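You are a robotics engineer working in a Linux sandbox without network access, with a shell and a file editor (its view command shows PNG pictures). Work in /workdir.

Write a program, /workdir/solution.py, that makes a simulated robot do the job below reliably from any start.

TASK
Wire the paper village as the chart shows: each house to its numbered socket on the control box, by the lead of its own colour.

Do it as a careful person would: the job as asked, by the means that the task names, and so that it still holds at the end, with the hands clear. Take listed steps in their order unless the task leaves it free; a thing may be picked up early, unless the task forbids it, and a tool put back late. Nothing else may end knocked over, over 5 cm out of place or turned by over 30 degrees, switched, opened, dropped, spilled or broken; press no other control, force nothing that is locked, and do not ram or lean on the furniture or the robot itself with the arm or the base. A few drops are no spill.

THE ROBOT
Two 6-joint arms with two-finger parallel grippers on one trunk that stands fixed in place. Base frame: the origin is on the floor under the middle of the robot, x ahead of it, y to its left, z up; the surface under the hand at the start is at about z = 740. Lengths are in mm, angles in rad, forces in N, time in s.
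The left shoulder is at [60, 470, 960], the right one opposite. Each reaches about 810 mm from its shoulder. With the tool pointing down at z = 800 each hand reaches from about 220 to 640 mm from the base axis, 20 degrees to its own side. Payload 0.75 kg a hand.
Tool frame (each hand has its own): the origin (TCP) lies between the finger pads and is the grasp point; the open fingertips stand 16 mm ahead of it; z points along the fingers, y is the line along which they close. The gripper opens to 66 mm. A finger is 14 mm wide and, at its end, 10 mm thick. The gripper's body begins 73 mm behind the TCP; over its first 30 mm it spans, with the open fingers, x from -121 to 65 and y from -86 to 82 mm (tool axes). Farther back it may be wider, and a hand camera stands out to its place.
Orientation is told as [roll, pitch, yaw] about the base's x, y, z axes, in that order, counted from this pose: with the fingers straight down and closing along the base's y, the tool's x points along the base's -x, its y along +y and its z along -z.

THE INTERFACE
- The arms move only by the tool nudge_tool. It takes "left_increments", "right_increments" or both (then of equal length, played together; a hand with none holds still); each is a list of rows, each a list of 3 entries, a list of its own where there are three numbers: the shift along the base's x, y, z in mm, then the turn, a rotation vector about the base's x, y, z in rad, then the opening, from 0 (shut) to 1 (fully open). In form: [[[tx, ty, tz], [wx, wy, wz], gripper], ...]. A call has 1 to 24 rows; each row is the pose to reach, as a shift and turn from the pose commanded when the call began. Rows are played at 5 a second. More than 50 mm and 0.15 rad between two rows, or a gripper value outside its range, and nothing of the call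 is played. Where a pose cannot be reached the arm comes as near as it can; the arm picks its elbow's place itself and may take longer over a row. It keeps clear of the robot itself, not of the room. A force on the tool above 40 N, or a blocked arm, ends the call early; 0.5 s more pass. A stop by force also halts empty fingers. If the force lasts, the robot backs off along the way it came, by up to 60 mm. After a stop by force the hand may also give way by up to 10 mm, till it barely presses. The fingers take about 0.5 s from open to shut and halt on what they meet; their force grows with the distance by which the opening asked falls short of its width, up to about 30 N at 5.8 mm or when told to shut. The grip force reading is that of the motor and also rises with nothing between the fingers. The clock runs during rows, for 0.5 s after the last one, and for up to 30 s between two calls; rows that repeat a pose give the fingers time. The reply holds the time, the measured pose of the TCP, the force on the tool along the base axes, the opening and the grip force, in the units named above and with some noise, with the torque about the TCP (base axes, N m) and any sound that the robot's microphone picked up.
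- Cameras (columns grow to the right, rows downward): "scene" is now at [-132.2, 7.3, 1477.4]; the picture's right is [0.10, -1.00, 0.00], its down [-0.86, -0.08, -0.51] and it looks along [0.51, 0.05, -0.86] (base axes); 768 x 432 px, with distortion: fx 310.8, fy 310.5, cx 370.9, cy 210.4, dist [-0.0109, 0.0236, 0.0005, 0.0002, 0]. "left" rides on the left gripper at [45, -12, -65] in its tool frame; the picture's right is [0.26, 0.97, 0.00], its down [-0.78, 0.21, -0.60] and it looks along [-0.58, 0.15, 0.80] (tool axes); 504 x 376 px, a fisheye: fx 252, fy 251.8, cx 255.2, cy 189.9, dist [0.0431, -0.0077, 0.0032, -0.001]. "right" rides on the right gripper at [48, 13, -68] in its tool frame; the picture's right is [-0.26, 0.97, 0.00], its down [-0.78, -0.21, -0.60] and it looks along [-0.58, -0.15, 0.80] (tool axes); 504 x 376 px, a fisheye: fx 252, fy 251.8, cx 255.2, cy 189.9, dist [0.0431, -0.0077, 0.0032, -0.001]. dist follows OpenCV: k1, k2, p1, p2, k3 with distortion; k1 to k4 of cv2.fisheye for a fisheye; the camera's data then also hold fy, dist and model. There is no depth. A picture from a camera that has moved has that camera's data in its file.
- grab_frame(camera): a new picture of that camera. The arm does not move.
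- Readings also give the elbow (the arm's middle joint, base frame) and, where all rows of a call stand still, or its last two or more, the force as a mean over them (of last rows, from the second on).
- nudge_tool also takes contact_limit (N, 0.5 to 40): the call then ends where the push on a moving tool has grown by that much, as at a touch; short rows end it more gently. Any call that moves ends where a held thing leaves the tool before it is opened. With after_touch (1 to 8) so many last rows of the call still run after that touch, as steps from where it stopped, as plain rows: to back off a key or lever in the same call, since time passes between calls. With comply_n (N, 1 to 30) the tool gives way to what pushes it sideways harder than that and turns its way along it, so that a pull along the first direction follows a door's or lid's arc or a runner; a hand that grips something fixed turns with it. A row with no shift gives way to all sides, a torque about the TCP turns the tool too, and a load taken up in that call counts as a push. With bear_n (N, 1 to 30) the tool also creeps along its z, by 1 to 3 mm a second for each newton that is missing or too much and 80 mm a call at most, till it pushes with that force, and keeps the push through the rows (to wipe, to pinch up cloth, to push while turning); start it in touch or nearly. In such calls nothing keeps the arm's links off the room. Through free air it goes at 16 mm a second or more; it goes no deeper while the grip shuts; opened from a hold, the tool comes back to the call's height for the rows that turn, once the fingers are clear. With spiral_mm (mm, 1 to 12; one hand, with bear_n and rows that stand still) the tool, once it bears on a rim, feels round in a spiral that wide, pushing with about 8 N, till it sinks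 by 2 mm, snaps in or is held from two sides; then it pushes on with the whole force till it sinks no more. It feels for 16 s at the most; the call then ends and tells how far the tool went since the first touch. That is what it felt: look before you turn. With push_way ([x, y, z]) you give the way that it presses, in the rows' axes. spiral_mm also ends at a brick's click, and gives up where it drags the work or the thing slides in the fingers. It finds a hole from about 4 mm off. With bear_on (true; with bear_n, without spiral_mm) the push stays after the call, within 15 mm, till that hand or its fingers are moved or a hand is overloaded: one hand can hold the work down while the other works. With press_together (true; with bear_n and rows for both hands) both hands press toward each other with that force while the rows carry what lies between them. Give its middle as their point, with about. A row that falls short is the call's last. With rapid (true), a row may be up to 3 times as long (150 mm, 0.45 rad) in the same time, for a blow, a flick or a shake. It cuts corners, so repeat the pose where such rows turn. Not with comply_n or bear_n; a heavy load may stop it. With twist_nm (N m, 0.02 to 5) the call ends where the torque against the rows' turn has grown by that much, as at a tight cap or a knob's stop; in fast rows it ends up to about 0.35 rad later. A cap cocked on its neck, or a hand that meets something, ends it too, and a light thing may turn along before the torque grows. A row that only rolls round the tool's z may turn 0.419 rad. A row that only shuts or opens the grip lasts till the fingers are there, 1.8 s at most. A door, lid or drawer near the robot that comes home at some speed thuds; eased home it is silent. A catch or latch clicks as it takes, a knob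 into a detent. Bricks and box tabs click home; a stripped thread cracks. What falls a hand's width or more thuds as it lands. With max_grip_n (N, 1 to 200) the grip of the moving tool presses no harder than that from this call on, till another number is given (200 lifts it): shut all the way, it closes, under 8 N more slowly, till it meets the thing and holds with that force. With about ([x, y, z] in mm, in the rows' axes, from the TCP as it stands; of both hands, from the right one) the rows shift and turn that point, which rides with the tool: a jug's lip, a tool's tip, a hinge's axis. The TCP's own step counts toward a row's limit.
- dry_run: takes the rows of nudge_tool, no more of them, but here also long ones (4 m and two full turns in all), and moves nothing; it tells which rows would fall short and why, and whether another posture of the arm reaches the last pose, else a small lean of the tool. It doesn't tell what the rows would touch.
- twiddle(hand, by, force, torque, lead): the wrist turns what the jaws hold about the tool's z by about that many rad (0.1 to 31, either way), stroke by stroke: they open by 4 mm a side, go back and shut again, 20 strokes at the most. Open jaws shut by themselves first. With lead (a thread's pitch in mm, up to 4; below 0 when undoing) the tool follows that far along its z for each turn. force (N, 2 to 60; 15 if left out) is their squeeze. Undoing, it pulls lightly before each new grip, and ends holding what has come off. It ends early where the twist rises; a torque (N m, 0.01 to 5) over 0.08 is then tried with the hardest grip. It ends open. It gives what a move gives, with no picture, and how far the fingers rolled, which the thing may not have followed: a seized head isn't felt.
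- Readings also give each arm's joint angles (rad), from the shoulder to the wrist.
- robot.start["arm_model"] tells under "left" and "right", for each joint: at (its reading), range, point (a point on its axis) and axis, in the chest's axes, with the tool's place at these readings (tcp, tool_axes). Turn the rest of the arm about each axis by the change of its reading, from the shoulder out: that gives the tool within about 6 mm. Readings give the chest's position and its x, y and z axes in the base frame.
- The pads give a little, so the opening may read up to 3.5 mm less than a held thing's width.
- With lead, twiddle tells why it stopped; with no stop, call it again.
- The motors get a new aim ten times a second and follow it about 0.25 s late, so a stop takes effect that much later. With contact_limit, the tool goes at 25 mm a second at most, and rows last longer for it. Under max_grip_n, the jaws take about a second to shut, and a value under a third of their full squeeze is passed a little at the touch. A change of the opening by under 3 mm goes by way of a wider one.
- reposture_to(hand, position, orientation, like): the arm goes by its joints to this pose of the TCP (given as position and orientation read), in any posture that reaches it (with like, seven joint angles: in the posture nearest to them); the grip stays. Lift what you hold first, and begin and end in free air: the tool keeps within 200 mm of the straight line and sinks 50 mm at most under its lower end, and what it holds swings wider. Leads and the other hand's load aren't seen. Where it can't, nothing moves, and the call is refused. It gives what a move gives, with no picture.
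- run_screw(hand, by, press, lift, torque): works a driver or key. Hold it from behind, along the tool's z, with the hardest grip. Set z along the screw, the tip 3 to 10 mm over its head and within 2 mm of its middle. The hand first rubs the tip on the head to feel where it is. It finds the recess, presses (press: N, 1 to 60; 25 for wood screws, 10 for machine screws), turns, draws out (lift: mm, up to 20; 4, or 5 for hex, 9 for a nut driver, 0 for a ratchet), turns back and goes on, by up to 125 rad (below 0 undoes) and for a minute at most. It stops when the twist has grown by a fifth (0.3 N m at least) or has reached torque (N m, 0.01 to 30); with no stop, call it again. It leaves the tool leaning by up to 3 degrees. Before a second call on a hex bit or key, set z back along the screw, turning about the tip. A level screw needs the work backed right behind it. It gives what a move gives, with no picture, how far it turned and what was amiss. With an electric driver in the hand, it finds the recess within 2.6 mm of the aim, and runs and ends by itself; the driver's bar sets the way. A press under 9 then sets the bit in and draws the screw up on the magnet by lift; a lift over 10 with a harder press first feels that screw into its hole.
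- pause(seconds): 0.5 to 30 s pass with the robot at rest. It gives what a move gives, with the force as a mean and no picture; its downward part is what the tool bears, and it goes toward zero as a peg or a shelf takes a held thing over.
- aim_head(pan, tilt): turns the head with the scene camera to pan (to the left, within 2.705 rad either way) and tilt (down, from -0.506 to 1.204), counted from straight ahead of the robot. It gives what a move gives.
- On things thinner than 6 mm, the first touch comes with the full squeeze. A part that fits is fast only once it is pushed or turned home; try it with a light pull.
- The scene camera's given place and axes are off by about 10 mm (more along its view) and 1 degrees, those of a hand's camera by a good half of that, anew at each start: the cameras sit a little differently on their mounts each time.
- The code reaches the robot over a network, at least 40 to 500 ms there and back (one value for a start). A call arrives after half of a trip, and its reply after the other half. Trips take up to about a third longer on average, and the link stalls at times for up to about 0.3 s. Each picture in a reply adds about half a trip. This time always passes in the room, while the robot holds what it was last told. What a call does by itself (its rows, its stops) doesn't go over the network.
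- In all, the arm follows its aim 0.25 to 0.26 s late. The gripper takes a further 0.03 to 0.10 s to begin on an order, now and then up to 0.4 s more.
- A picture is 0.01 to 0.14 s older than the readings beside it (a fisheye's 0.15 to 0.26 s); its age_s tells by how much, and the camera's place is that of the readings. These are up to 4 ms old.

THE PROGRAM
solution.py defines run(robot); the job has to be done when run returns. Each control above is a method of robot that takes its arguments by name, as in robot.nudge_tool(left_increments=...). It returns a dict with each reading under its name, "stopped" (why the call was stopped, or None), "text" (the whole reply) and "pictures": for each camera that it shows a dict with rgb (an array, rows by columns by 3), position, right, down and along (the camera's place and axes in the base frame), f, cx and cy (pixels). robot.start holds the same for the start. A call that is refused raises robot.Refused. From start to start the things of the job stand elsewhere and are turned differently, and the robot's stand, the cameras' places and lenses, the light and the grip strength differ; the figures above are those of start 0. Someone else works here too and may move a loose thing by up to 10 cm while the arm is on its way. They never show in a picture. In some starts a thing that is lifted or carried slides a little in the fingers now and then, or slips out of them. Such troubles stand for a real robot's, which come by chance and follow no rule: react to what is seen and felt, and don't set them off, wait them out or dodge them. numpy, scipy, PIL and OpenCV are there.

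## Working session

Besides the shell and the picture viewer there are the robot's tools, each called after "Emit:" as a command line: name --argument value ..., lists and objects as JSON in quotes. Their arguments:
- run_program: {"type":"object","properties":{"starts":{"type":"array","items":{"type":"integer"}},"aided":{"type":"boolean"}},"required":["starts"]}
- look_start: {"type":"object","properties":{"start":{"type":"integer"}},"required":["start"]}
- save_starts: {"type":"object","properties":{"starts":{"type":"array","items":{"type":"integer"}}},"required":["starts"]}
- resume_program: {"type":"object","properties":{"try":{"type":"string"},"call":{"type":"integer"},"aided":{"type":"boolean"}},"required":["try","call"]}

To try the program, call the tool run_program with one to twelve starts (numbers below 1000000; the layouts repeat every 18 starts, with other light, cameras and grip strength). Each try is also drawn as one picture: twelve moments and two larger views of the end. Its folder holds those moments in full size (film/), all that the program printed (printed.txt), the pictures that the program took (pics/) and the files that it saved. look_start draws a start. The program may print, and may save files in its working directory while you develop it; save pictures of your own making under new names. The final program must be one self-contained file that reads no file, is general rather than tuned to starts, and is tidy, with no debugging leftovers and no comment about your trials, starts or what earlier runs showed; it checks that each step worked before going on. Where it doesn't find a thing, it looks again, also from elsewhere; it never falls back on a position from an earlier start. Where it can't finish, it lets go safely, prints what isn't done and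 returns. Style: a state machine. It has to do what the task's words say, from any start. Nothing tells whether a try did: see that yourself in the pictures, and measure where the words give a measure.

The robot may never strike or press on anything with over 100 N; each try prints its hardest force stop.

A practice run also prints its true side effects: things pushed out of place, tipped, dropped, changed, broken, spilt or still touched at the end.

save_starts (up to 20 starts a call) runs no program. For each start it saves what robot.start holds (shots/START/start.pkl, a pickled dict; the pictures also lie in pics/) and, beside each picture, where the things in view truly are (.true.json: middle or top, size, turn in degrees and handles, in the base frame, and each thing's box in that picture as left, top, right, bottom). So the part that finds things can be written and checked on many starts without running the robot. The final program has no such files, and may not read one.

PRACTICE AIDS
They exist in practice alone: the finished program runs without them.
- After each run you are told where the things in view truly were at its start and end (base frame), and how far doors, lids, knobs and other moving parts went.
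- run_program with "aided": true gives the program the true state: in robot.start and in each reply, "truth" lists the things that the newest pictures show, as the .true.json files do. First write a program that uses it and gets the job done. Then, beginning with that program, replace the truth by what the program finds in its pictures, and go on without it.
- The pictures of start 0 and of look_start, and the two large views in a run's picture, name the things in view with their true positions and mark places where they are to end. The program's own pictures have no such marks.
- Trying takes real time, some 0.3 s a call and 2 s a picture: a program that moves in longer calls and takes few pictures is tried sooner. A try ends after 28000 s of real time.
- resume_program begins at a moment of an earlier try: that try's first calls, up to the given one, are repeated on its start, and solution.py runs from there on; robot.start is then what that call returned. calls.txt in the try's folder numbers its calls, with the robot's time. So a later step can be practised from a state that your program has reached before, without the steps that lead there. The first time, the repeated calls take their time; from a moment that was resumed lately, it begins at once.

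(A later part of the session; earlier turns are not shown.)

```bash
cd /workdir; grep -v '^[0-9]* t[0-9]*    [lr] ' runs/016_start9/trace.txt | cut -c1-230 | head -230
```

```text
0 t0 == find_village  cpu 1
6 t6 == measure_arms  cpu 4
18 t28 == read_chart  cpu 7
18 t28 [471.1   6.3 740.1  -0.4] [(25, array([-0.9,  0.1, -0.2,  3.3, -0.8, -0.6, -4.7, -1.7,  5.9, -0. ,  0.2, -0.4])), (17, array([-0.5, -0.3,  0.5,  0.6, -0.1, -2.8, -3.9, -2.1, -0.2, -0.6, -0.6,  0.5]))]
18 t28 !! houses: red yellow blue green pink - sockets 1 to 5: yellow green pink red blue
18 t28 == look_over_table  cpu 12
21 t39 == approach right yellow hole 2 [ 363.1 -259.1] yaw -100 L0.61 stance [25.  0.] cost 1.6  cpu 15
21 t39    plugs y(317,227|68 0.69) r(264,-306|-89 0.68) r(230,213|92 0.69) g(269,131|90 0.68) b(390,-385|-95 0.66) g(229,-388|-96 0.63) y(363,-259|-100 0.61) p(377,325|85 0.54)
24 t49 == grasp right yellow hole 2 [ 363.9 -258.7] yaw -100 L0.87 stance [25.  0.] cost 1.6  cpu 16
29 t56    hold [2.1 0.2 0.1 2.4] L0.75 holes [] [([315.0, 230.0, 747.0], -22.0, 90), ([363.0, -258.0, 747.0], -11.0, 89)]
30 t59 == carry right yellow hole 2 [ 363.9 -258.7] yaw -100 L0.87 stance [25.  0.] cost 1.6  cpu 16
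31 t64 == insert right yellow hole 2 [ 363.9 -258.7] yaw -100 L0.87 stance [25.  0.] cost 1.6  cpu 16
34 t67    hold [ 3.9  0.1 -0.6  1.1] L0.74 holes [1, 2, 7] [([313.0, 236.0, 747.0], -28.0, 90), ([428.0, 83.0, 770.0], 99.0, 92)]
43 t87    hold [2.8 0.3 0.  0.9] L0.74 holes [0, 1, 2, 7] [([314.0, 236.0, 747.0], -28.0, 90), ([426.0, 81.0, 771.0], 104.0, 93)]
50 t107    hold [3.3 0.3 0.1 1.5] L0.74 holes [0, 1, 2, 7] [([313.0, 236.0, 747.0], -28.0, 90), ([427.0, 82.0, 771.0], 108.0, 94)]
57 t134 !! yellow plug: didn't go in
57 t134 == lay_down right yellow hole 2 [ 363.9 -258.7] yaw -100 L0.87 stance [25.  0.] cost 1.6  cpu 18
61 t142 == look_over_table  cpu 18
64 t146 == approach right blue hole 7 [ 391.1 -384.1] yaw -94 L0.62 stance [30.  5.] cost 0.6  cpu 20
64 t146    plugs y(316,234|61 0.70) y(421,44|-39 0.71) g(268,134|84 0.70) r(230,213|92 0.68) r(266,-305|-90 0.67) b(391,-384|-93 0.62) g(231,-387|-95 0.62) b(437,134|-91 0.50)
67 t156 == grasp right blue hole 7 [ 391.8 -384.4] yaw -95 L0.82 stance [25. 10.] cost 1.6  cpu 21
72 t163    hold [ 1.4  0.3 -1.6  4.3] L0.71 holes [] [([390.0, -382.0, 747.0], -3.0, 91)]
73 t166 == carry right blue hole 7 [ 391.8 -384.4] yaw -95 L0.82 stance [25. 10.] cost 1.6  cpu 21
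74 t171 == insert right blue hole 7 [ 391.8 -384.4] yaw -95 L0.82 stance [25. 10.] cost 1.6  cpu 21
76 t172    hold [ 2.   0.4 -1.5  2.6] L0.74 holes [5, 7, 9] [([429.0, -151.0, 767.0], 97.0, 94)]
84 t199    hold [ 1.9  0.2 -2.5  8.4] L0.66 holes [5, 7, 9] [([426.0, -150.0, 767.0], 72.0, 84)]
87 t207 == let_go right blue hole 7 [ 391.8 -384.4] yaw -95 L0.82 stance [25. 10.] cost 1.6  cpu 22
90 t210    seat 7 blue L0.86 gap 0.5 [([457.0, -150.0, 773.0], 97.0, 92)]
90 t210 == look_over_table  cpu 23
93 t214 == approach left yellow hole 1 [317. 235.] yaw 61 L0.68 stance [25.  0.] cost 0.0  cpu 24
93 t214    plugs y(316,234|61 0.68) b(444,179|112 0.67) g(268,134|84 0.68) r(230,213|92 0.68) r(266,-306|-89 0.67) y(422,44|-37 0.67) p(377,326|80 0.61) g(231,-388|-95 0.62) b(449,-138|7 0.48) b(380,-183|90 0.52)
95 t222 == grasp left yellow hole 1 [316.9 233.8] yaw 62 L0.87 stance [25.  0.] cost 0.0  cpu 25
100 t230    hold [ 0.  -0.4 -0.8  3.2] L0.78 holes [] [([314.0, 235.0, 746.0], -28.0, 90), ([419.0, 46.0, 747.0], 65.0, 90)]
101 t232 == carry left yellow hole 1 [316.9 233.8] yaw 62 L0.87 stance [25.  0.] cost 0.0  cpu 26
102 t236 == insert left yellow hole 1 [316.9 233.8] yaw 62 L0.87 stance [25.  0.] cost 0.0  cpu 26
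104 t237    hold [ 0.8 -0.2 -1.2  0. ] L0.70 holes [1, 2, 3] [([427.0, 169.0, 769.0], -85.0, 93), ([419.0, 46.0, 747.0], 64.0, 90)]
111 t263    hold [ 1.3 -0.1 -1.4  0.6] L0.68 holes [2, 3] [([429.0, 174.0, 771.0], -85.0, 93), ([419.0, 46.0, 747.0], 63.0, 90)]
114 t271 == let_go left yellow hole 1 [316.9 233.8] yaw 62 L0.87 stance [25.  0.] cost 0.0  cpu 27
117 t274    seat 1 yellow L0.86 gap 0.5 [([458.0, 170.0, 774.0], -88.0, 91), ([419.0, 46.0, 747.0], 65.0, 90)]
117 t274 == look_over_table  cpu 27
120 t278 == approach right blue hole 6 [ 450.3 -140.2] yaw 6 L0.47 stance [30. -5.] cost 0.6  cpu 31
120 t278    plugs y(423,43|-36 0.69) r(231,213|92 0.68) r(267,-307|-90 0.66) g(268,133|89 0.60) g(231,-389|-95 0.61) p(315,-194|-93 0.52) b(450,-140|6 0.47)
122 t286 !! blue plug: not found where it can be picked up
122 t286 == look_over_table  cpu 31
125 t291 == approach left pink hole 4 [379.8 326.8] yaw 81 L0.61 stance [25.  0.] cost 0.0  cpu 35
125 t291    plugs r(266,-307|-89 0.68) y(423,43|-38 0.67) r(232,213|91 0.66) p(379,326|80 0.61) g(231,-389|-97 0.62) g(268,133|89 0.60) p(317,-183|-91 0.57)
127 t301 == grasp left pink hole 4 [379.3 326.3] yaw 80 L0.85 stance [25.  0.] cost 0.0  cpu 35
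133 t309    hold [-0.2 -0.5 -0.1  3.1] L0.66 holes [] [([374.0, 328.0, 746.0], -9.0, 90), ([313.0, -193.0, 747.0], -2.0, 90)]
134 t311 == carry left pink hole 4 [379.3 326.3] yaw 80 L0.85 stance [25.  0.] cost 0.0  cpu 36
135 t316 == insert left pink hole 4 [379.3 326.3] yaw 80 L0.85 stance [25.  0.] cost 0.0  cpu 36
137 t317    hold [ 1.6 -0.1 -1.  -1.3] L0.68 holes [4] [([429.0, 9.0, 767.0], -84.0, 93), ([297.0, -254.0, 747.0], -29.0, 90)]
141 t326 == let_go left pink hole 4 [379.3 326.3] yaw 80 L0.85 stance [25.  0.] cost 0.0  cpu 37
144 t329    seat 4 pink L0.86 gap -0.5 [([458.0, 10.0, 774.0], -90.0, 90), ([297.0, -255.0, 747.0], -32.0, 90)]
144 t329 == look_over_table  cpu 37
147 t333 == approach left yellow hole 2 [425.1  37.2] yaw -43 L0.69 stance [25.  0.] cost 0.0  cpu 39
147 t333    plugs r(267,-307|-90 0.68) r(232,213|92 0.68) y(425,37|-42 0.69) g(270,133|84 0.66) g(231,-389|-95 0.63) p(469,-11|-4 0.49) p(468,31|6 0.50)
149 t340 == grasp left yellow hole 2 [423.2  36.8] yaw -42 L0.89 stance [25.  0.] cost 0.0  cpu 39
155 t348    hold [ 2.4 -0.3 -0.7  3. ] L0.84 holes [] [([458.0, 170.0, 774.0], -88.0, 91), ([420.0, 40.0, 746.0], 63.0, 90)]
156 t350 == carry left yellow hole 2 [423.2  36.8] yaw -42 L0.89 stance [25.  0.] cost 0.0  cpu 40
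157 t354 == insert left yellow hole 2 [423.2  36.8] yaw -42 L0.89 stance [25.  0.] cost 0.0  cpu 40
158 t354    hold [ 3.1 -0.1 -1.5 -1.3] L0.69 holes [0, 2, 5] [([458.0, 170.0, 774.0], -88.0, 91), ([427.0, 84.0, 773.0], 176.0, 94)]
161 t362 == let_go left yellow hole 2 [423.2  36.8] yaw -42 L0.89 stance [25.  0.] cost 0.0  cpu 40
164 t365    seat 2 yellow L0.86 gap -0.5 [([458.0, 170.0, 774.0], -88.0, 91), ([458.0, 82.0, 774.0], 113.0, 90)]
164 t365 == look_over_table  cpu 41
167 t369 == approach right pink hole 9 [ 297.1 -258.9] yaw -130 L0.48 stance [ 25. -10.] cost 1.7  cpu 43
167 t369    plugs r(267,-307|-89 0.69) r(231,213|92 0.68) g(270,133|84 0.67) y(469,66|-2 0.66) g(231,-389|-95 0.64) p(297,-258|-129 0.48) p(468,-11|-3 0.50)
170 t380 == grasp right pink hole 9 [ 298.2 -259. ] yaw -125 L0.58 stance [25. -5.] cost 0.6  cpu 44
175 t387    hold [ 0.4  0.1 -1.1  1.6] L0.66 holes [] [([458.0, 10.0, 774.0], -90.0, 90), ([298.0, -257.0, 746.0], -35.0, 90)]
176 t389 == carry right pink hole 9 [ 298.2 -259. ] yaw -125 L0.58 stance [25. -5.] cost 0.6  cpu 44
178 t396 == insert right pink hole 9 [ 298.2 -259. ] yaw -125 L0.58 stance [25. -5.] cost 0.6  cpu 44
179 t396    hold [ 1.2  0.2 -1.3  0.9] L0.71 holes [9] [([458.0, 10.0, 774.0], -90.0, 90), ([427.0, -371.0, 765.0], 89.0, 90)]
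183 t405 == let_go right pink hole 9 [ 298.2 -259. ] yaw -125 L0.58 stance [25. -5.] cost 0.6  cpu 45
186 t408    seat 9 pink L0.85 gap 0.5 [([458.0, 10.0, 774.0], -90.0, 90), ([458.0, -370.0, 774.0], 94.0, 91)]
186 t408 == look_over_table  cpu 45
189 t412 == approach left green hole 3 [269.8 134. ] yaw 85 L0.65 stance [25.  0.] cost 0.0  cpu 48
189 t412    plugs r(266,-307|-89 0.67) g(269,134|84 0.65) r(231,213|95 0.65) y(469,66|0 0.63) g(231,-389|-95 0.60) p(468,-11|-2 0.49) p(470,33|7 0.49)
191 t421 == grasp left green hole 3 [270.  132.9] yaw 84 L0.85 stance [25.  0.] cost 0.0  cpu 48
196 t428    hold [ 0.3 -0.3 -3.   5.6] L0.74 holes [] [([266.0, 136.0, 746.0], -6.0, 90), ([232.0, -388.0, 747.0], -4.0, 90)]
197 t430 == carry left green hole 3 [270.  132.9] yaw 84 L0.85 stance [25.  0.] cost 0.0  cpu 49
198 t435 == insert left green hole 3 [270.  132.9] yaw 84 L0.85 stance [25.  0.] cost 0.0  cpu 49
199 t435    hold [-0.1 -0.2 -2.9 -0.4] L0.62 holes [0, 6] [([430.0, 49.0, 764.0], -83.0, 93), ([232.0, -370.0, 747.0], -2.0, 90)]
202 t447 == let_go left green hole 3 [270.  132.9] yaw 84 L0.85 stance [25.  0.] cost 0.0  cpu 50
205 t450    seat 3 green L0.81 gap 1.0 [([457.0, 46.0, 773.0], -82.0, 94), ([232.0, -367.0, 747.0], -2.0, 90)]
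205 t450 == look_over_table  cpu 50
208 t454 == approach right blue hole 6 [ 452.8 -139.7] yaw 6 L0.51 stance [35.  0.] cost 1.0  cpu 53
208 t454    plugs r(265,-307|-90 0.68) r(230,213|97 0.65) y(468,66|0 0.63) g(231,-368|-94 0.63) g(467,27|-3 0.60) b(452,-139|5 0.51) g(467,73|6 0.55) p(468,-12|-4 0.50)
210 t462 !! blue plug: not found where it can be picked up
210 t462 == look_over_table  cpu 53
213 t466 == approach right green hole 8 [ 231.6 -368.6] yaw -94 L0.65 stance [ 25. -20.] cost 6.2  cpu 56
213 t466    plugs r(265,-307|-89 0.69) r(230,213|97 0.66) g(231,-368|-94 0.65) y(469,66|-2 0.64) g(466,27|-3 0.61) g(467,73|5 0.57) p(468,-11|-3 0.51)
216 t477 == grasp right green hole 8 [ 231.6 -368.8] yaw -94 L0.84 stance [ 25. -20.] cost 6.2  cpu 57
222 t485    hold [ 1.   0.4 -2.7  6.5] L0.64 holes [] [([457.0, 46.0, 773.0], -82.0, 94), ([235.0, -367.0, 747.0], -4.0, 90)]
223 t488 == carry right green hole 8 [ 231.6 -368.8] yaw -94 L0.84 stance [ 25. -20.] cost 6.2  cpu 57
224 t493 == insert right green hole 8 [ 231.6 -368.8] yaw -94 L0.84 stance [ 25. -20.] cost 6.2  cpu 57
226 t495    hold [ 1.6  0.5 -2.4  1.7] L0.66 holes [8] [([457.0, 46.0, 773.0], -83.0, 94), ([431.0, -260.0, 768.0], -157.0, 96)]
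230 t503 == let_go right green hole 8 [ 231.6 -368.8] yaw -94 L0.84 stance [ 25. -20.] cost 6.2  cpu 58
233 t506    seat 8 green L0.82 gap 1.0 [([457.0, 46.0, 773.0], -83.0, 93), ([457.0, -260.0, 773.0], -141.0, 93)]
233 t506 == look_over_table  cpu 58
236 t510 == approach right red hole 5 [ 266.2 -306.2] yaw -94 L0.68 stance [25.  0.] cost 0.0  cpu 60
236 t510    plugs r(266,-306|-93 0.68) r(231,213|96 0.67) y(469,66|-2 0.64) g(467,27|-2 0.61) g(467,73|7 0.56) p(468,-11|-4 0.50) b(466,-182|-4 0.52) p(470,32|9 0.48)
239 t519 == grasp right red hole 5 [ 265.9 -306.7] yaw -91 L0.89 stance [25.  0.] cost 0.0  cpu 60
244 t526    hold [ 2.2  0.2 -0.6  2.8] L0.73 holes [] [([226.0, 215.0, 747.0], 6.0, 90), ([266.0, -305.0, 747.0], -1.0, 90)]
245 t528 == carry right red hole 5 [ 265.9 -306.7] yaw -91 L0.89 stance [25.  0.] cost 0.0  cpu 60
246 t533 == insert right red hole 5 [ 265.9 -306.7] yaw -91 L0.89 stance [25.  0.] cost 0.0  cpu 61
248 t534    hold [ 3.   0.1 -0.8  0.2] L0.76 holes [5] [([213.0, 294.0, 747.0], -3.0, 90), ([427.0, -23.0, 767.0], 97.0, 92)]
258 t564    hold [ 1.3  0.3  0.1 -5.2] L0.76 holes [5] [([213.0, 295.0, 747.0], -3.0, 90), ([424.0, -25.0, 770.0], 120.0, 102)]
262 t573 == let_go right red hole 5 [ 265.9 -306.7] yaw -91 L0.89 stance [25.  0.] cost 0.0  cpu 62
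265 t577    seat 5 red L0.84 gap 0.5 [([213.0, 295.0, 747.0], -3.0, 90), ([457.0, -26.0, 773.0], 99.0, 94)]
265 t577 == look_over_table  cpu 62
268 t581 == approach left red hole 0 [218.5 293.8] yaw 88 L0.66 stance [25. 20.] cost 6.2  cpu 63
268 t581    plugs r(218,293|87 0.66) y(469,66|-2 0.64) r(467,-49|-2 0.65) r(466,-6|5 0.63) g(467,27|-2 0.60) g(467,73|5 0.54) y(469,111|4 0.55) p(468,-11|-2 0.49) b(466,-183|-2 0.55)
271 t591 == grasp left red hole 0 [218.3 292.5] yaw 88 L0.83 stance [25. 20.] cost 6.2  cpu 64
276 t598    hold [-1.1 -0.7 -5.1  9.5] L0.62 holes [] [([213.0, 295.0, 746.0], -2.0, 90), ([457.0, -26.0, 773.0], 99.0, 94)]
277 t600 == carry left red hole 0 [218.3 292.5] yaw 88 L0.83 stance [25. 20.] cost 6.2  cpu 64
278 t606 == insert left red hole 0 [218.3 292.5] yaw 88 L0.83 stance [25. 20.] cost 6.2  cpu 65
280 t607    hold [-0.7 -0.5 -5.1  0.5] L0.61 holes [0] [([433.0, 279.0, 768.0], -82.0, 100), ([457.0, -26.0, 773.0], 98.0, 93)]
285 t626 == let_go left red hole 0 [218.3 292.5] yaw 88 L0.83 stance [25. 20.] cost 6.2  cpu 65
288 t629    seat 0 red L0.82 gap 2.0 [([457.0, 279.0, 773.0], -85.0, 94), ([457.0, -26.0, 773.0], 98.0, 93)]
288 t629 == look_over_table  cpu 65
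297 t646 == approach left blue hole 6 [452.8 190.6] yaw 67 L0.67 stance [ 35. -25.] cost 11.5  cpu 73
297 t646    plugs y(477,80|-1 0.72) b(452,190|67 0.67) r(468,280|2 0.68) y(473,154|-3 0.65) y(474,56|-3 0.63) b(474,-177|-2 0.64) y(475,104|-2 0.65) b(472,-127|0 0.63) r(463,-14|2 0.61) r(468,-51|-3 0.65) g(472,17|-5 0.63) g(476,6
301 t658 == grasp left blue hole 6 [452.8 191.7] yaw 67 L0.69 stance [ 35. -25.] cost 11.5  cpu 74
307 t666    hold [-2.2 -0.7 -6.3 10.5] L0.37 holes [] [([451.0, 192.0, 746.0], -21.0, 90), ([457.0, -150.0, 773.0], 96.0, 92)]
308 t668 == carry left blue hole 6 [452.8 191.7] yaw 67 L0.69 stance [ 35. -25.] cost 11.5  cpu 74
309 t674 == insert left blue hole 6 [452.8 191.7] yaw 67 L0.69 stance [ 35. -25.] cost 11.5  cpu 75
312 t676    hold [-5.9 -0.4 -3.5  9.3] L0.47 holes [1, 6] [([431.0, -62.0, 769.0], -40.0, 101), ([457.0, -150.0, 773.0], 96.0, 92)]
312 t676 !! blue plug: didn't go in
312 t676 == lay_down left blue hole 6 [452.8 191.7] yaw 67 L0.69 stance [ 35. -25.] cost 11.5  cpu 75
312 t676 !! hindered: no place to lay the plug down
312 t676 == recover left blue hole 6 [452.8 191.7] yaw 67 L0.69 stance [ 35. -25.] cost 11.5  cpu 95
314 t700 == look_over_table  cpu 95
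314 t700 == inspect  cpu 95
320 t707    seat 0 red L0.78 gap 1.0 [([457.0, 279.0, 773.0], -85.0, 93), ([457.0, -26.0, 773.0], 97.0, 93)]
320 t707    seat 0 red L0.23 gap 3.0 [([457.0, 279.0, 773.0], -85.0, 93), ([457.0, -26.0, 773.0], 97.0, 93)]
320 t707    seat 0 red L0.70 gap 0.5 [([457.0, 279.0, 773.0], -85.0, 93), ([457.0, -26.0, 773.0], 97.0, 93)]
320 t707    seat 7 blue L0.70 gap 0.5 [([428.0, -59.0, 749.0], 101.0, 75), ([457.0, -150.0, 773.0], 96.0, 92)]
320 t707    seat 7 blue L0.69 gap -1.0 [([428.0, -59.0, 749.0], 101.0, 75), ([457.0, -150.0, 773.0], 96.0, 92)]
320 t707    seat 7 blue L0.74 gap 0.5 [([428.0, -59.0, 749.0], 101.0, 75), ([457.0, -150.0, 773.0], 96.0, 92)]
320 t707    seat 8 green L0.73 gap 1.0 [([457.0, 46.0, 773.0], -85.0, 93), ([457.0, -260.0, 773.0], -132.0, 92)]
320 t707    seat 8 green L0.74 gap 1.0 [([457.0, 46.0, 773.0], -85.0, 93), ([457.0, -260.0, 773.0], -132.0, 92)]
320 t707    seat 9 pink L0.59 gap 1.0 [([458.0, 10.0, 774.0], -89.0, 90), ([458.0, -370.0, 774.0], 93.0, 91)]
320 t707    seat 9 pink L0.56 gap 1.0 [([458.0, 10.0, 774.0], -89.0, 90), ([458.0, -370.0, 774.0], 93.0, 91)]
320 t707    seat 2 yellow L0.78 gap -1.0 [([412.0, -71.0, 753.0], 158.0, 67), ([458.0, 82.0, 774.0], 105.0, 90)]
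320 t707    seat 2 yellow L0.78 gap -1.0 [([412.0, -71.0, 753.0], 158.0, 67), ([458.0, 82.0, 774.0], 105.0, 90)]
320 t707    seat 2 yellow L0.72 gap -1.0 [([412.0, -71.0, 753.0], 158.0, 67), ([458.0, 82.0, 774.0], 105.0, 90)]
320 t707    seat 3 green L0.72 gap 0.0 [([457.0, 46.0, 773.0], -85.0, 93), ([457.0, -260.0, 773.0], -132.0, 92)]
320 t707    seat 3 green L0.72 gap 0.0 [([457.0, 46.0, 773.0], -85.0, 93), ([457.0, -260.0, 773.0], -132.0, 92)]
320 t707    seat 3 green L0.67 gap 0.0 [([457.0, 46.0, 773.0], -85.0, 93), ([457.0, -260.0, 773.0], -132.0, 92)]
320 t707    seat 4 pink L0.65 gap -1.5 [([458.0, 10.0, 774.0], -89.0, 90), ([458.0, -370.0, 774.0], 93.0, 91)]
320 t707    seat 4 pink L0.71 gap -1.5 [([458.0, 10.0, 774.0], -89.0, 90), ([458.0, -370.0, 774.0], 93.0, 91)]
320 t707    seat 4 pink L0.60 gap -1.0 [([458.0, 10.0, 774.0], -89.0, 90), ([458.0, -370.0, 774.0], 93.0, 91)]
320 t707    seat 5 red L0.69 gap -1.0 [([457.0, 279.0, 773.0], -85.0, 93), ([457.0, -26.0, 773.0], 97.0, 93)]
320 t707    seat 5 red L0.34 gap 1.0 [([457.0, 279.0, 773.0], -85.0, 93), ([457.0, -26.0, 773.0], 97.0, 93)]
320 t707    seat 5 red L0.77 gap -1.0 [([457.0, 279.0, 773.0], -85.0, 93), ([457.0, -26.0, 773.0], 97.0, 93)]
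320 t707    seat 5 red L0.78 gap 0.0 [([457.0, 279.0, 773.0], -85.0, 93), ([457.0, -26.0, 773.0], 97.0, 93)]
320 t707 == look_over_table  cpu 97
323 t712 == approach left yellow hole 1 [416.2 -69.5] yaw -58 L0.66 stance [25.  0.] cost 0.0  cpu 98
323 t712    plugs r(468,280|2 0.71) y(416,-69|-58 0.66) r(467,-50|-2 0.65) y(468,65|-2 0.62) r(467,-5|5 0.65) g(468,27|-2 0.61) b(433,-64|-2 0.63) g(467,73|6 0.57) b(448,-138|4 0.49) p(469,-11|-3 0.49)
325 t719 == grasp left yellow hole 1 [416.8 -76.2] yaw -54 L0.70 stance [25.  0.] cost 0.0  cpu 99
334 t731    hold [ 2.8 -0.   2.3 16.6] L0.70 holes [] [([411.0, -75.0, 750.0], 171.0, 74), ([458.0, 82.0, 774.0], 104.0, 90)]
335 t734 == lay_down left yellow hole 1 [416.8 -76.2] yaw -54 L0.70 stance [25.  0.] cost 0.0  cpu 100
339 t742 == look_over_table  cpu 100
342 t747 == approach left yellow hole 1 [400.5 -87.4] yaw -39 L0.67 stance [25.  0.] cost 0.0  cpu 102
342 t747    plugs r(468,280|2 0.71) r(467,-49|0 0.67) y(469,66|0 0.64) y(400,-87|-38 0.67) g(467,28|-2 0.61) r(467,-4|0 0.60) b(440,-34|-39 0.57) b(451,-139|3 0.50) g(468,73|2 0.53) p(468,-11|-4 0.49)
344 t754 == grasp left yellow hole 1 [400.5 -85.9] yaw -50 L0.78 stance [25.  0.] cost 0.0  cpu 103
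353 t766    hold [ 3.7  0.2  1.6 14.2] L0.75 holes [] [([398.0, -83.0, 749.0], -177.0, 77), ([458.0, 82.0, 774.0], 104.0, 90)]
354 t769 == lay_down left yellow hole 1 [400.5 -85.9] yaw -50 L0.78 stance [25.  0.] cost 0.0  cpu 104
358 t776 == look_over_table  cpu 104
361 t782 == approach left yellow hole 1 [399.5 -82.9] yaw -62 L0.64 stance [25.  0.] cost 0.0  cpu 106
361 t782    plugs r(468,281|2 0.71) y(399,-82|-61 0.64) y(469,66|-1 0.62) r(468,-49|-2 0.64) g(468,28|-2 0.61) r(467,-4|0 0.60) b(440,-36|-42 0.58) b(451,-139|5 0.51) p(468,-11|-2 0.50) g(467,73|2 0.54) y(469,111|5 0.47)
363 t790 == grasp left yellow hole 1 [400.3 -86.8] yaw -58 L0.79 stance [25.  0.] cost 0.0  cpu 107
368 t797    hold [ 3.4  0.3  2.  14.9] L0.71 holes [] [([398.0, -83.0, 750.0], 176.0, 75), ([458.0, 82.0, 774.0], 104.0, 90)]
369 t799 == lay_down left yellow hole 1 [400.3 -86.8] yaw -58 L0.79 stance [25.  0.] cost 0.0  cpu 107
373 t806 == look_over_table  cpu 108
376 t812 == approach left yellow hole 1 [398.7 -83.1] yaw -65 L0.63 stance [25.  0.] cost 0.0  cpu 109
376 t812    plugs r(468,281|2 0.70) y(469,66|-1 0.63) y(398,-83|-64 0.63) r(467,-49|-3 0.65) g(467,28|-2 0.62) r(466,-4|0 0.60) b(440,-36|-42 0.57) b(452,-139|4 0.49) g(467,73|5 0.54) p(467,-11|-3 0.49)
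378 t819 == grasp left yellow hole 1 [399.7 -87.9] yaw -59 L0.78 stance [25.  0.] cost 0.0  cpu 110
384 t827    hold [ 1.8  0.   2.1 16.9] L0.75 holes [] [([395.0, -83.0, 750.0], 173.0, 73), ([458.0, 82.0, 774.0], 105.0, 90)]
385 t830 == lay_down left yellow hole 1 [399.7 -87.9] yaw -59 L0.78 stance [25.  0.] cost 0.0  cpu 110
389 t838 == look_over_table  cpu 111
392 t843 == approach left yellow hole 1 [399.2 -84.1] yaw -55 L0.66 stance [25.  0.] cost 0.0  cpu 113
392 t843    plugs r(468,280|2 0.72) y(399,-84|-55 0.66) y(469,66|-1 0.63) r(467,-49|-3 0.65) g(467,28|-3 0.62) r(466,-4|0 0.62) b(440,-37|-40 0.59) b(452,-139|5 0.52) g(467,73|3 0.55) p(468,-11|-5 0.48) y(469,111|5 0.49)
394 t851 == grasp left yellow hole 1 [400. -89.] yaw -49 L0.80 stance [25.  0.] cost 0.0  cpu 114
403 t863    hold [ 2.  -0.2  2.9 15.8] L0.73 holes [] [([399.0, -88.0, 750.0], -171.0, 76), ([458.0, 82.0, 774.0], 105.0, 90)]
404 t865 == lay_down left yellow hole 1 [400. -89.] yaw -49 L0.80 stance [25.  0.] cost 0.0  cpu 114
408 t873 == look_over_table  cpu 115
411 t878 == approach left yellow hole 1 [399.9 -86.1] yaw -53 L0.65 stance [25.  0.] cost 0.0  cpu 117
411 t878    plugs r(468,280|2 0.69) y(399,-86|-52 0.65) r(467,-50|-3 0.66) y(468,66|-1 0.61) g(467,27|-2 0.61) r(466,-4|0 0.60) b(439,-37|-42 0.58) b(452,-139|6 0.52) g(467,73|3 0.55) p(468,-11|-4 0.49) y(469,111|5 0.49)
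413 t886 == grasp left yellow hole 1 [400.8 -90. ] yaw -49 L0.77 stance [25.  0.] cost 0.0  cpu 118
422 t897    hold [ 4.2  0.1  1.9 15.1] L0.76 holes [] [([398.0, -89.0, 749.0], -169.0, 76), ([458.0, 82.0, 774.0], 106.0, 90)]
423 t900 == lay_down left yellow hole 1 [400.8 -90. ] yaw -49 L0.77 stance [25.  0.] cost 0.0  cpu 118
427 t908 == look_over_table  cpu 118
430 t914 == approach left yellow hole 1 [409.6 -81.4] yaw -59 L0.66 stance [25.  0.] cost 0.0  cpu 120
430 t914    plugs r(468,281|2 0.70) y(409,-81|-58 0.66) y(468,67|0 0.64) r(467,-48|-2 0.64) g(467,28|-2 0.61) r(466,-4|0 0.61) b(440,-37|-42 0.59) b(452,-139|6 0.53) g(467,73|4 0.56) p(468,-11|-4 0.49) y(469,111|5 0.50)
432 t921 == grasp left yellow hole 1 [410.1 -85.1] yaw -56 L0.77 stance [25.  0.] cost 0.0  cpu 121
441 t933    hold [ 6.1  0.5  2.  15.8] L0.74 holes [] [([407.0, -83.0, 750.0], -177.0, 73), ([458.0, 82.0, 774.0], 107.0, 90)]
442 t935 == lay_down left yellow hole 1 [410.1 -85.1] yaw -56 L0.77 stance [25.  0.] cost 0.0  cpu 122
446 t944 == look_over_table  cpu 122
449 t948 == approach left yellow hole 1 [408.  -84.2] yaw -51 L0.67 stance [25.  0.] cost 0.0  cpu 124
449 t948    plugs r(468,280|2 0.68) y(408,-84|-51 0.67) y(469,66|0 0.63) r(467,-49|-2 0.63) g(468,27|-2 0.60) r(466,-5|0 0.60) b(440,-38|-39 0.58) b(452,-139|6 0.52) g(467,73|4 0.55) p(469,-11|-4 0.48) y(469,111|5 0.49)
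451 t956 == grasp left yellow hole 1 [408.5 -87.7] yaw -48 L0.79 stance [25.  0.] cost 0.0  cpu 125
456 t962    hold [ 3.3  0.1  1.9 16. ] L0.76 holes [] [([406.0, -84.0, 750.0], -171.0, 75), ([458.0, 82.0, 774.0], 108.0, 90)]
457 t965 == lay_down left yellow hole 1 [408.5 -87.7] yaw -48 L0.79 stance [25.  0.] cost 0.0  cpu 125
461 t973 == look_over_table  cpu 125
464 t978 == approach left yellow hole 1 [400.  -87.5] yaw -51 L0.66 stance [25.  0.] cost 0.0  cpu 128
464 t978    plugs r(468,280|2 0.69) y(399,-87|-51 0.66) y(468,65|-2 0.61) r(467,-49|-2 0.63) g(467,27|-2 0.61) r(466,-5|0 0.60) b(440,-39|-39 0.59) b(452,-139|6 0.52) g(467,73|5 0.55) p(468,-11|-4 0.49) y(469,111|5 0.49)
466 t985 == grasp left yellow hole 1 [400.1 -90.6] yaw -46 L0.80 stance [25.  0.] cost 0.0  cpu 128
471 t992    hold [ 4.8  0.3  1.8 11.9] L0.71 holes [] [([399.0, -88.0, 750.0], -168.0, 77), ([458.0, 82.0, 774.0], 108.0, 90)]
472 t994 == carry left yellow hole 1 [400.1 -90.6] yaw -46 L0.80 stance [25.  0.] cost 0.0  cpu 129
473 t999 == insert left yellow hole 1 [400.1 -90.6] yaw -46 L0.80 stance [25.  0.] cost 0.0  cpu 129
475 t1000    hold [6.3 0.6 1.7 1.1] L0.64 holes [1] [([424.0, 169.0, 770.0], -95.0, 88), ([458.0, 82.0, 774.0], 109.0, 90)]
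478 t1008 == let_go left yellow hole 1 [400.1 -90.6] yaw -46 L0.80 stance [25.  0.] cost 0.0  cpu 129
481 t1011    seat 1 yellow L0.83 gap 0.5 [([458.0, 170.0, 774.0], -91.0, 90), ([458.0, 82.0, 774.0], 110.0, 90)]
481 t1011 == look_over_table  cpu 130
484 t1015 == approach right blue hole 6 [439.4 -38.1] yaw -41 L0.58 stance [25.  0.] cost 0.0  cpu 132
484 t1015    plugs r(468,280|2 0.70) y(469,65|0 0.64) r(467,-50|-2 0.64) g(467,27|-3 0.62) r(466,-5|0 0.61) b(439,-38|-41 0.58) b(452,-139|6 0.53) g(467,73|5 0.56) p(468,-12|-3 0.49) y(469,111|5 0.50)
486 t1023 !! blue plug: not found where it can be picked up
486 t1023 == look_over_table  cpu 133
489 t1029 == approach right blue hole 6 [437.6 -38.8] yaw -39 L0.58 stance [25.  0.] cost 0.0  cpu 135
489 t1029    plugs r(468,281|1 0.68) y(468,66|0 0.63) r(467,-50|-6 0.63) g(467,27|-3 0.60) r(466,-5|3 0.61) b(437,-38|-39 0.58) g(467,74|4 0.54) p(468,-12|-3 0.49)
491 t1036 !! blue plug: not found where it can be picked up
491 t1036 == look_over_table  cpu 136
494 t1042 == approach right blue hole 6 [437.5 -39.5] yaw -40 L0.59 stance [25.  0.] cost 0.0  cpu 138
494 t1042    plugs r(468,281|2 0.71) y(469,65|-2 0.65) r(467,-50|-6 0.66) g(467,27|-3 0.62) r(466,-6|2 0.63) b(437,-39|-39 0.59) g(467,73|1 0.55) p(468,-12|-4 0.49) p(469,31|8 0.47)
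496 t1050 !! blue plug: not found where it can be picked up
496 t1050 == look_over_table  cpu 139
499 t1055 == approach right blue hole 6 [437.6 -39.4] yaw -38 L0.59 stance [25.  0.] cost 0.0  cpu 141
499 t1055    plugs r(468,281|2 0.70) y(469,65|-2 0.65) r(467,-49|-6 0.65) r(466,-6|5 0.65) g(468,27|-3 0.62) b(437,-39|-37 0.59) g(467,73|5 0.56) p(469,-12|-4 0.50) p(469,30|6 0.48)
501 t1063 !! blue plug: not found where it can be picked up
501 t1063 == look_over_table  cpu 142
```

```bash
cd /workdir; awk '$1>=29 && $1<=58' runs/016_start9/trace.txt | cut -c1-330; echo; awk '$1>=297 && $1<=314' runs/016_start9/trace.txt | cut -c1-330
```

```text
29 t56    hold [2.1 0.2 0.1 2.4] L0.75 holes [] [([315.0, 230.0, 747.0], -22.0, 90), ([363.0, -258.0, 747.0], -11.0, 89)]
30 t59    r 5 [ 364.3 -256.8  792.5 -100.    25.     0. ] e [ 0.6  1.6 -3.6  0.  -0.2 -0.1] F [ 0.7 -0.2 -3.2] w 11.6
30 t59 == carry right yellow hole 2 [ 363.9 -258.7] yaw -100 L0.87 stance [25.  0.] cost 1.6  cpu 16
31 t64    r 23 [428.3  79.3 768.   -0.3  27.4  15. ] e [ -0.8  -4.  -10.3  -0.2  -2.   -1. ] F [-4.  -6.4  1.9] w 11.6
31 t64 == insert right yellow hole 2 [ 363.9 -258.7] yaw -100 L0.87 stance [25.  0.] cost 1.6  cpu 16
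32 t66    r 2 [428.3  79.3 768.   -0.3  27.4  15. ] e [-0.7  1.  -4.8  0.3 -0.1 -0.3] F [ 6.3 12.4 -4.6] w 11.6
33 t67    r 2 [428.3  79.3 768.   -0.3  27.4  15. ] e [-0.1  0.6  0.5 -0.1  0.1 -0. ] F [ 6.  12.9 -4.3] w 11.6
34 t67    hold [ 3.9  0.1 -0.6  1.1] L0.74 holes [1, 2, 7] [([313.0, 236.0, 747.0], -28.0, 90), ([428.0, 83.0, 770.0], 99.0, 92)]
35 t69    r 3 [437.5  79.  773.8  -0.3  28.4  15. ] e [ 2.4 -0.4  4.2 -0.1  0.   0.4] F [-3.3 -3.6  1.3] w 11.6
36 t70    r 2 [444.5  78.9 773.8  -0.3  28.4  15. ] e [-1.1 -0.2 -0.2 -0.1 -0.1 -0.2] F [ -6.2 -11.2   2.5] w 11.6
37 t72    r 2 [444.5  78.9 773.8  -0.3  28.4  15. ] e [ 0.9  1.3 -1.   0.2  0.2  0.6] F [ 1.6  3.7 -0.5] w 11.6
38 t73    r 2 [444.5  78.9 773.8  -0.3  28.4  15. ] e [-0.4 -2.8 -2.1 -0.3 -0.3 -0.7] F [-4.  -7.3 -0.6] w 11.6
39 t74    r 2 [444.5  78.9 773.8  -0.3  28.4  15. ] e [-0.6  3.2  2.3  0.1  0.2  0.6] F [ 0.1 -0.8 -1.3] w 11.6
40 t84    r 6 [443.9  82.2 776.1  -0.2  28.6  15.6] e [13.9 23.2 13.1  5.  -2.2  0.6] F [-11.5  -6.1   0.7] w 11.6 the right tool went since the first touch: [9.3, 9.6, 5.9] stopped in row 6 (right hand): it sank and bears again, or is held from two sides; the commanded pose is now the measured one
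41 t85    r 4 [439.8 105.4 789.2   4.7  26.4  16.2] e [-0.1 -1.3  4.3 -0.3 -0.2 -0.5] F [ 7.5 16.1 -3. ] w 11.6
42 t87    r 4 [426.5  79.  768.8  -0.3  28.4  15. ] e [-0.5 -1.1  2.6  0.1  0.4  0.1] F [ 4.7  9.7 -4.1] w 11.6
43 t87    hold [2.8 0.3 0.  0.9] L0.74 holes [0, 1, 2, 7] [([314.0, 236.0, 747.0], -28.0, 90), ([426.0, 81.0, 771.0], 104.0, 93)]
44 t89    r 3 [438.5  79.  773.2  -0.3  29.3  15. ] e [ 1.6 -0.2  5.3 -0.2 -0.3  0.1] F [ -6.  -10.3   2.7] w 11.6
45 t90    r 2 [445.5  79.  773.2  -0.3  29.3  15. ] e [-1.3  0.4 -1.1 -0.1  0.1 -0. ] F [ -6.3 -10.1   2.2] w 11.6
46 t92    r 2 [445.5  79.  773.2  -0.3  29.3  15. ] e [ 0.5  0.3 -0.7  0.3  0.1 -0.1] F [-4.5 -8.5  0.1] w 11.6
47 t104    r 6 [446.   79.3 772.5  -0.   29.4  14.9] e [ 2.3  7.7  3.4  6.5 -2.6  0. ] F [-11.5  -1.4  -0.2] w 11.6 the right tool went since the first touch: [0.7, -0.6, 1.2] stops so far: 1 stopped in row 6 (right hand): the arm was blocked; the commanded pose is now the measured one
48 t106    r 4 [430.4  87.  775.9   6.5  26.8  14.9] e [ 0.3 -1.7  3.8 -0.1 -0.3 -0.3] F [ 7.3 11.6 -3.4] w 11.6 stops so far: 1
49 t107    r 3 [427.5  79.1 768.2  -0.3  29.3  15. ] e [-1.1  0.4  4.   0.4  0.3 -0.1] F [1.7 3.4 1.1] w 11.6 stops so far: 1
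50 t107    hold [3.3 0.3 0.1 1.5] L0.74 holes [0, 1, 2, 7] [([313.0, 236.0, 747.0], -28.0, 90), ([427.0, 82.0, 771.0], 108.0, 94)]
51 t109    r 3 [437.9  79.2 773.2  -0.3  30.8  15. ] e [ 1.8 -1.6  1.5 -0.4  0.2  0.1] F [-5.2 -9.3  2. ] w 11.6 stops so far: 1
52 t111    r 2 [444.9  79.1 773.2  -0.3  30.8  15. ] e [-0.4  0.5 -1.   0.  -0.2  0.1] F [-4.8 -7.9  0.8] w 11.6 stops so far: 1
53 t112    r 2 [444.9  79.1 773.2  -0.3  30.8  15. ] e [ 1.  -0.8 -1.9  0.1  0.3 -0.2] F [ 4.7  8.  -1.9] w 11.6 stops so far: 1
54 t113    r 2 [444.9  79.1 773.2  -0.3  30.8  15. ] e [ 0.4  0.6  1.1 -0.5 -0.2  0. ] F [-1.2 -2.3 -2.8] w 11.6 stops so far: 1
55 t114    r 2 [444.9  79.1 773.2  -0.3  30.8  15. ] e [-0.6 -0.5 -3.3  0.6 -0.  -0.3] F [ 6.9 11.2 -3.6] w 11.6 stops so far: 1
56 t133    r 6 [444.3  78.6 769.8   0.2  30.8  14.7] e [ 4.4  7.3 13.   6.3 -2.3  0.5] F [-9.7  5.4 -2.4] w 11.6 the right tool went since the first touch: [1.0, -2.5, 1.9] stops so far: 1
57 t134    r 4 [430.7  86.  782.8   6.5  28.5  15.2] e [ 17.7 -12.2   4.9  -1.4   0.8   0.2] F [-2.8 15.5 -3.5] w 11.6 stops so far: 1
57 t134 !! yellow plug: didn't go in
57 t134 == lay_down right yellow hole 2 [ 363.9 -258.7] yaw -100 L0.87 stance [25.  0.] cost 1.6  cpu 18
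58 t137    r 7 [393.   60.  792.9   0.   30.8   0. ] e [ 54.9 -39.6   8.5  -4.    3.   -0. ] F [ 0.  -2.1  0.2] w 11.6 stops so far: 1

297 t646 == approach left blue hole 6 [452.8 190.6] yaw 67 L0.67 stance [ 35. -25.] cost 11.5  cpu 73
297 t646    plugs y(477,80|-1 0.72) b(452,190|67 0.67) r(468,280|2 0.68) y(473,154|-3 0.65) y(474,56|-3 0.63) b(474,-177|-2 0.64) y(475,104|-2 0.65) b(472,-127|0 0.63) r(463,-14|2 0.61) r(468,-51|-3 0.65) g(472,17|-5 0.63) g(476,66|0 0.62) p(474,-22|-5 0.56) g(450,-247|0 0.50) p(477,24|3 0.49)
298 t651    r 6 [ 400. -300. 1000.    0.  -22.    0.] e [ 1.1  0.9 -4.3  0.5 -0.6 -0.6] F [-6.  -2.7 -1.4] w 21.6 stops so far: 1
299 t654    l 13 [409.5 242.3 882.6  37.1  13.6 -13.9] e [-2.9  0.2 -1.2 -0.6  0.6  0.8] F [0.8 0.4 2. ] w 24.6 stops so far: 1
300 t658    l 12 [429.4 198.1 798.9  67.5  35.  -25. ] e [-0.6  3.9 -3.  -0.6  1.4  0.2] F [-0.6  1.   1.7] w 24.6 stops so far: 1
301 t658 == grasp left blue hole 6 [452.8 191.7] yaw 67 L0.69 stance [ 35. -25.] cost 11.5  cpu 74
302 t660    l 5 [444.5 193.  763.9  67.5  35.  -25. ] e [ 1.5 -0.8  1.8  0.4 -0.1 -0.1] F [-3.2  3.8  2.7] w 24.6 stops so far: 1
303 t662    l 2 [444.5 193.  763.9  67.5  35.  -25. ] e [ 0.1 -0.2 -0.3  0.1  0.1  0.1] F [ 0.5 -0.2  1.7] w 24.6 stops so far: 1
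304 t663    l 3 [449.2 191.  752.9  67.5  35.  -25. ] e [-2.3  0.6  2.9 -0.1  0.4 -0.1] F [-10.7   6.9  10.8] w 25.0 stops so far: 1
305 t664    l 3 [450.3 190.6 750.5  67.5  35.  -25. ] e [ 0.3  0.4  3.3 -0.1  0.2  0.1] F [-12.1   9.8  14.7] w 16.1 stops so far: 1
306 t666    l 3 [450.6 190.4 749.7  67.5  35.  -25. ] e [ 0.9 -0.2  3.4  0.1  0.3 -0.3] F [-15.7  11.2  20. ] w 11.3 stops so far: 1
307 t666    hold [-2.2 -0.7 -6.3 10.5] L0.37 holes [] [([451.0, 192.0, 746.0], -21.0, 90), ([457.0, -150.0, 773.0], 96.0, 92)]
308 t668    l 5 [430.6 198.7 796.2  67.5  35.  -25. ] e [  0.5  -1.4 -10.4  -0.2  -0.7   0.4] F [ 4.  -4.5 -5.5] w 11.3 heard: pop stops so far: 1
308 t668 == carry left blue hole 6 [452.8 191.7] yaw 67 L0.69 stance [ 35. -25.] cost 11.5  cpu 74
309 t674    l 22 [432.  -63.8 775.3  -0.4  45.5  -5. ] e [ 1.4  1.5 -6.   0.1 -1.7  0.1] F [-3.6  9.9  3.7] w 11.3 stops so far: 1
309 t674 == insert left blue hole 6 [452.8 191.7] yaw 67 L0.69 stance [ 35. -25.] cost 11.5  cpu 75
310 t675    l 2 [432.  -63.8 775.3  -0.4  45.5  -5. ] e [-0.6  1.4 -6.1 -0.2 -0.3  0.4] F [  4.6 -11.4  -4.4] w 11.3 stops so far: 1
311 t676    l 2 [432.  -63.8 775.3  -0.4  45.5  -5. ] e [-0.  -0.2  0.5  0.1  0.2 -0. ] F [ 1.5 -1.1 -2.7] w 11.3 stops so far: 1
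312 t676    hold [-5.9 -0.4 -3.5  9.3] L0.47 holes [1, 6] [([431.0, -62.0, 769.0], -40.0, 101), ([457.0, -150.0, 773.0], 96.0, 92)]
312 t676 !! blue plug: didn't go in
312 t676 == lay_down left blue hole 6 [452.8 191.7] yaw 67 L0.69 stance [ 35. -25.] cost 11.5  cpu 75
312 t676 !! hindered: no place to lay the plug down
312 t676 == recover left blue hole 6 [452.8 191.7] yaw 67 L0.69 stance [ 35. -25.] cost 11.5  cpu 95
313 t698    l 3 [432.  -64.  775.8  -0.3  45.7  -5. ] e [ 1.  -3.   9.   0.2  0.6 -0.7] F [-1.4  4.  -0.9] w 25.4 stops so far: 1
314 t700    l 4 [411.2 -64.9 805.5  -0.   46.3  -5.7] e [-0.5  2.2 -7.4 -0.3 -0.2  1. ] F [ 3.9 -7.7 -3.8] w 25.4 stops so far: 1
314 t700 == look_over_table  cpu 95
314 t700 == inspect  cpu 95
```

```bash
cd /workdir; grep -v '^[0-9]* t[0-9]*    [lr] ' runs/016_start0/trace.txt | grep -v "   plugs" | cut -c1-200 | awk '$1>=100 && $1<=260'; ls runs/016_start9 runs/016_start9/film; ls runs/016_start9/pics | head -20
```

```text
101 t198 == approach left red hole 0 [402.9 120.7] yaw 98 L0.69 stance [25.  0.] cost 0.0  cpu 30
104 t208 == grasp left red hole 0 [402.2 120.6] yaw 98 L0.82 stance [25.  0.] cost 0.0  cpu 31
111 t217    hold [ 3.9  0.  -0.5  6.3] L0.65 holes [] [([399.0, 121.0, 747.0], -171.0, 90), ([458.0, -26.0, 774.0], 93.0, 91)]
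112 t220 == carry left red hole 0 [402.2 120.6] yaw 98 L0.82 stance [25.  0.] cost 0.0  cpu 32
113 t225 == insert left red hole 0 [402.2 120.6] yaw 98 L0.82 stance [25.  0.] cost 0.0  cpu 32
115 t226    hold [ 4.4  0.  -0.8 -0.9] L0.60 holes [0, 1] [([426.0, 280.0, 769.0], 100.0, 97), ([458.0, -26.0, 774.0], 92.0, 91)]
121 t245 == let_go left red hole 0 [402.2 120.6] yaw 98 L0.82 stance [25.  0.] cost 0.0  cpu 32
124 t248    seat 0 red L0.76 gap 0.5 [([458.0, 280.0, 774.0], 92.0, 91), ([458.0, -26.0, 774.0], 92.0, 91)]
124 t248 == look_over_table  cpu 33
127 t252 == approach left yellow hole 1 [291.4 231.5] yaw 99 L0.65 stance [25.  0.] cost 0.0  cpu 35
130 t262 == grasp left yellow hole 1 [291.5 230.5] yaw 99 L0.81 stance [25.  0.] cost 0.0  cpu 36
136 t270    hold [-1.1 -0.2  0.2  5.4] L0.67 holes [] [([290.0, 230.0, 747.0], 8.0, 90), ([374.0, -286.0, 747.0], 3.0, 90)]
137 t273 == carry left yellow hole 1 [291.5 230.5] yaw 99 L0.81 stance [25.  0.] cost 0.0  cpu 36
138 t278 == insert left yellow hole 1 [291.5 230.5] yaw 99 L0.81 stance [25.  0.] cost 0.0  cpu 37
140 t279    hold [ 1.3 -0.  -0.9 -0.9] L0.62 holes [1, 2, 3] [([429.0, 171.0, 767.0], -73.0, 95), ([374.0, -291.0, 747.0], 5.0, 90)]
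143 t287 == let_go left yellow hole 1 [291.5 230.5] yaw 99 L0.81 stance [25.  0.] cost 0.0  cpu 37
146 t290    seat 1 yellow L0.84 gap 0.0 [([458.0, 170.0, 773.0], -84.0, 92), ([374.0, -289.0, 747.0], 6.0, 90)]
146 t290 == look_over_table  cpu 37
149 t294 == approach right yellow hole 2 [ 374.9 -289.8] yaw -85 L0.65 stance [25.  0.] cost 1.6  cpu 39
152 t303 == grasp right yellow hole 2 [ 375.1 -289. ] yaw -84 L0.88 stance [25.  0.] cost 1.6  cpu 41
157 t310    hold [ 0.9  0.5 -1.2  6. ] L0.78 holes [] [([458.0, 170.0, 773.0], -84.0, 92), ([372.0, -290.0, 747.0], 5.0, 90)]
158 t313 == carry right yellow hole 2 [ 375.1 -289. ] yaw -84 L0.88 stance [25.  0.] cost 1.6  cpu 41
159 t318 == insert right yellow hole 2 [ 375.1 -289. ] yaw -84 L0.88 stance [25.  0.] cost 1.6  cpu 41
162 t321    hold [ 1.8  0.4 -1.5  0.2] L0.71 holes [2] [([458.0, 170.0, 774.0], -84.0, 92), ([432.0, 81.0, 767.0], 148.0, 96)]
165 t333 == let_go right yellow hole 2 [ 375.1 -289. ] yaw -84 L0.88 stance [25.  0.] cost 1.6  cpu 42
168 t336    seat 2 yellow L0.88 gap 0.0 [([458.0, 170.0, 774.0], -85.0, 92), ([458.0, 82.0, 774.0], 101.0, 91)]
168 t336 == look_over_table  cpu 42
171 t340 == approach left green hole 3 [228.7 254. ] yaw 91 L0.57 stance [15. 15.] cost 4.5  cpu 44
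175 t351 == grasp left green hole 3 [229.3 253.1] yaw 90 L0.73 stance [15. 15.] cost 4.5  cpu 45
180 t358    hold [-0.8 -0.4 -1.9  6.3] L0.62 holes [] [([229.0, 252.0, 746.0], 0.0, 90), ([226.0, -273.0, 747.0], 0.0, 90)]
181 t360 == carry left green hole 3 [229.3 253.1] yaw 90 L0.73 stance [15. 15.] cost 4.5  cpu 45
182 t366 == insert left green hole 3 [229.3 253.1] yaw 90 L0.73 stance [15. 15.] cost 4.5  cpu 45
185 t368    hold [-0.5 -0.4 -1.9  5.4] L0.54 holes [3, 6] [([429.0, 46.0, 768.0], -82.0, 96), ([225.0, -303.0, 747.0], 0.0, 90)]
195 t398    hold [-3.8 -0.4 -0.2 -6.5] L0.50 holes [3, 6] [([428.0, 47.0, 767.0], -62.0, 120), ([224.0, -303.0, 747.0], 3.0, 90)]
195 t398 !! hindered: the hole can't be reached with this grip
195 t398 == recover left green hole 3 [229.3 253.1] yaw 90 L0.73 stance [15. 15.] cost 4.5  cpu 47
197 t402 == look_over_table  cpu 47
200 t405 == approach left green hole 3 [438.4  33.8] yaw -13 L0.63 stance [25.  0.] cost 0.0  cpu 49
202 t412 !! green plug: not found where it can be picked up
202 t412 == look_over_table  cpu 50
205 t416 == approach left green hole 3 [437.9  33.5] yaw -12 L0.64 stance [25.  0.] cost 0.0  cpu 52
207 t423 !! green plug: not found where it can be picked up
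207 t423 == look_over_table  cpu 53
210 t428 == approach left green hole 3 [438.2  34.4] yaw -10 L0.63 stance [30.  0.] cost 0.2  cpu 55
212 t434 !! green plug: not found where it can be picked up
212 t434 == look_over_table  cpu 56
215 t439 == approach left green hole 3 [437.8  33.6] yaw -14 L0.64 stance [25.  0.] cost 0.0  cpu 58
217 t446 !! green plug: not found where it can be picked up
217 t446 == look_over_table  cpu 59
220 t451 == approach right blue hole 6 [ 422.2 -346.2] yaw -93 L0.63 stance [15. 30.] cost 15.1  cpu 61
224 t467 == grasp right blue hole 6 [ 422.  -345.5] yaw -92 L0.80 stance [10. 30.] cost 16.3  cpu 61
231 t477 !! blue plug: not gripped
233 t481 == look_over_table  cpu 62
238 t495 == approach left green hole 3 [437.9  34.2] yaw -11 L0.63 stance [25.  0.] cost 0.0  cpu 64
240 t501 !! green plug: not found where it can be picked up
240 t501 == look_over_table  cpu 65
243 t506 == approach left green hole 3 [438.   33.7] yaw -11 L0.64 stance [25.  0.] cost 0.0  cpu 67
245 t512 !! green plug: not found where it can be picked up
245 t512 == look_over_table  cpu 67
248 t517 == approach left green hole 3 [437.   33.1] yaw -14 L0.64 stance [25.  0.] cost 0.0  cpu 69
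250 t523 !! green plug: not found where it can be picked up
250 t523 == look_over_table  cpu 69
253 t527 == approach left green hole 3 [437.8  33.8] yaw -14 L0.64 stance [25.  0.] cost 0.0  cpu 71
255 t533 !! green plug: not found where it can be picked up
255 t533 == look_over_table  cpu 72
258 t538 == approach left green hole 3 [438.   33.8] yaw -11 L0.65 stance [25.  0.] cost 0.0  cpu 73
260 t544 !! green plug: not found where it can be picked up
260 t544 == look_over_table  cpu 74
runs/016_start9:
calls.txt
film
film.png
log.pkl
pics
printed.txt
snaps.pkl
solution.py
trace.txt

runs/016_start9/film:
00_0s.png
01_46s.png
02_89s.png
03_162s.png
04_260s.png
05_363s.png
06_562s.png
07_776s.png
08_1015s.png
09_1187s.png
10_1390s.png
11_1556s.png
000_left.json
000_left.png
000_right.json
000_right.png
000_scene.json
000_scene.png
002_left.json
002_left.png
003_right.json
003_right.png
006_left.json
006_left.png
007_right.json
007_right.png
010_left.json
010_left.png
011_right.json
011_right.png
014_left.json
014_left.png
```

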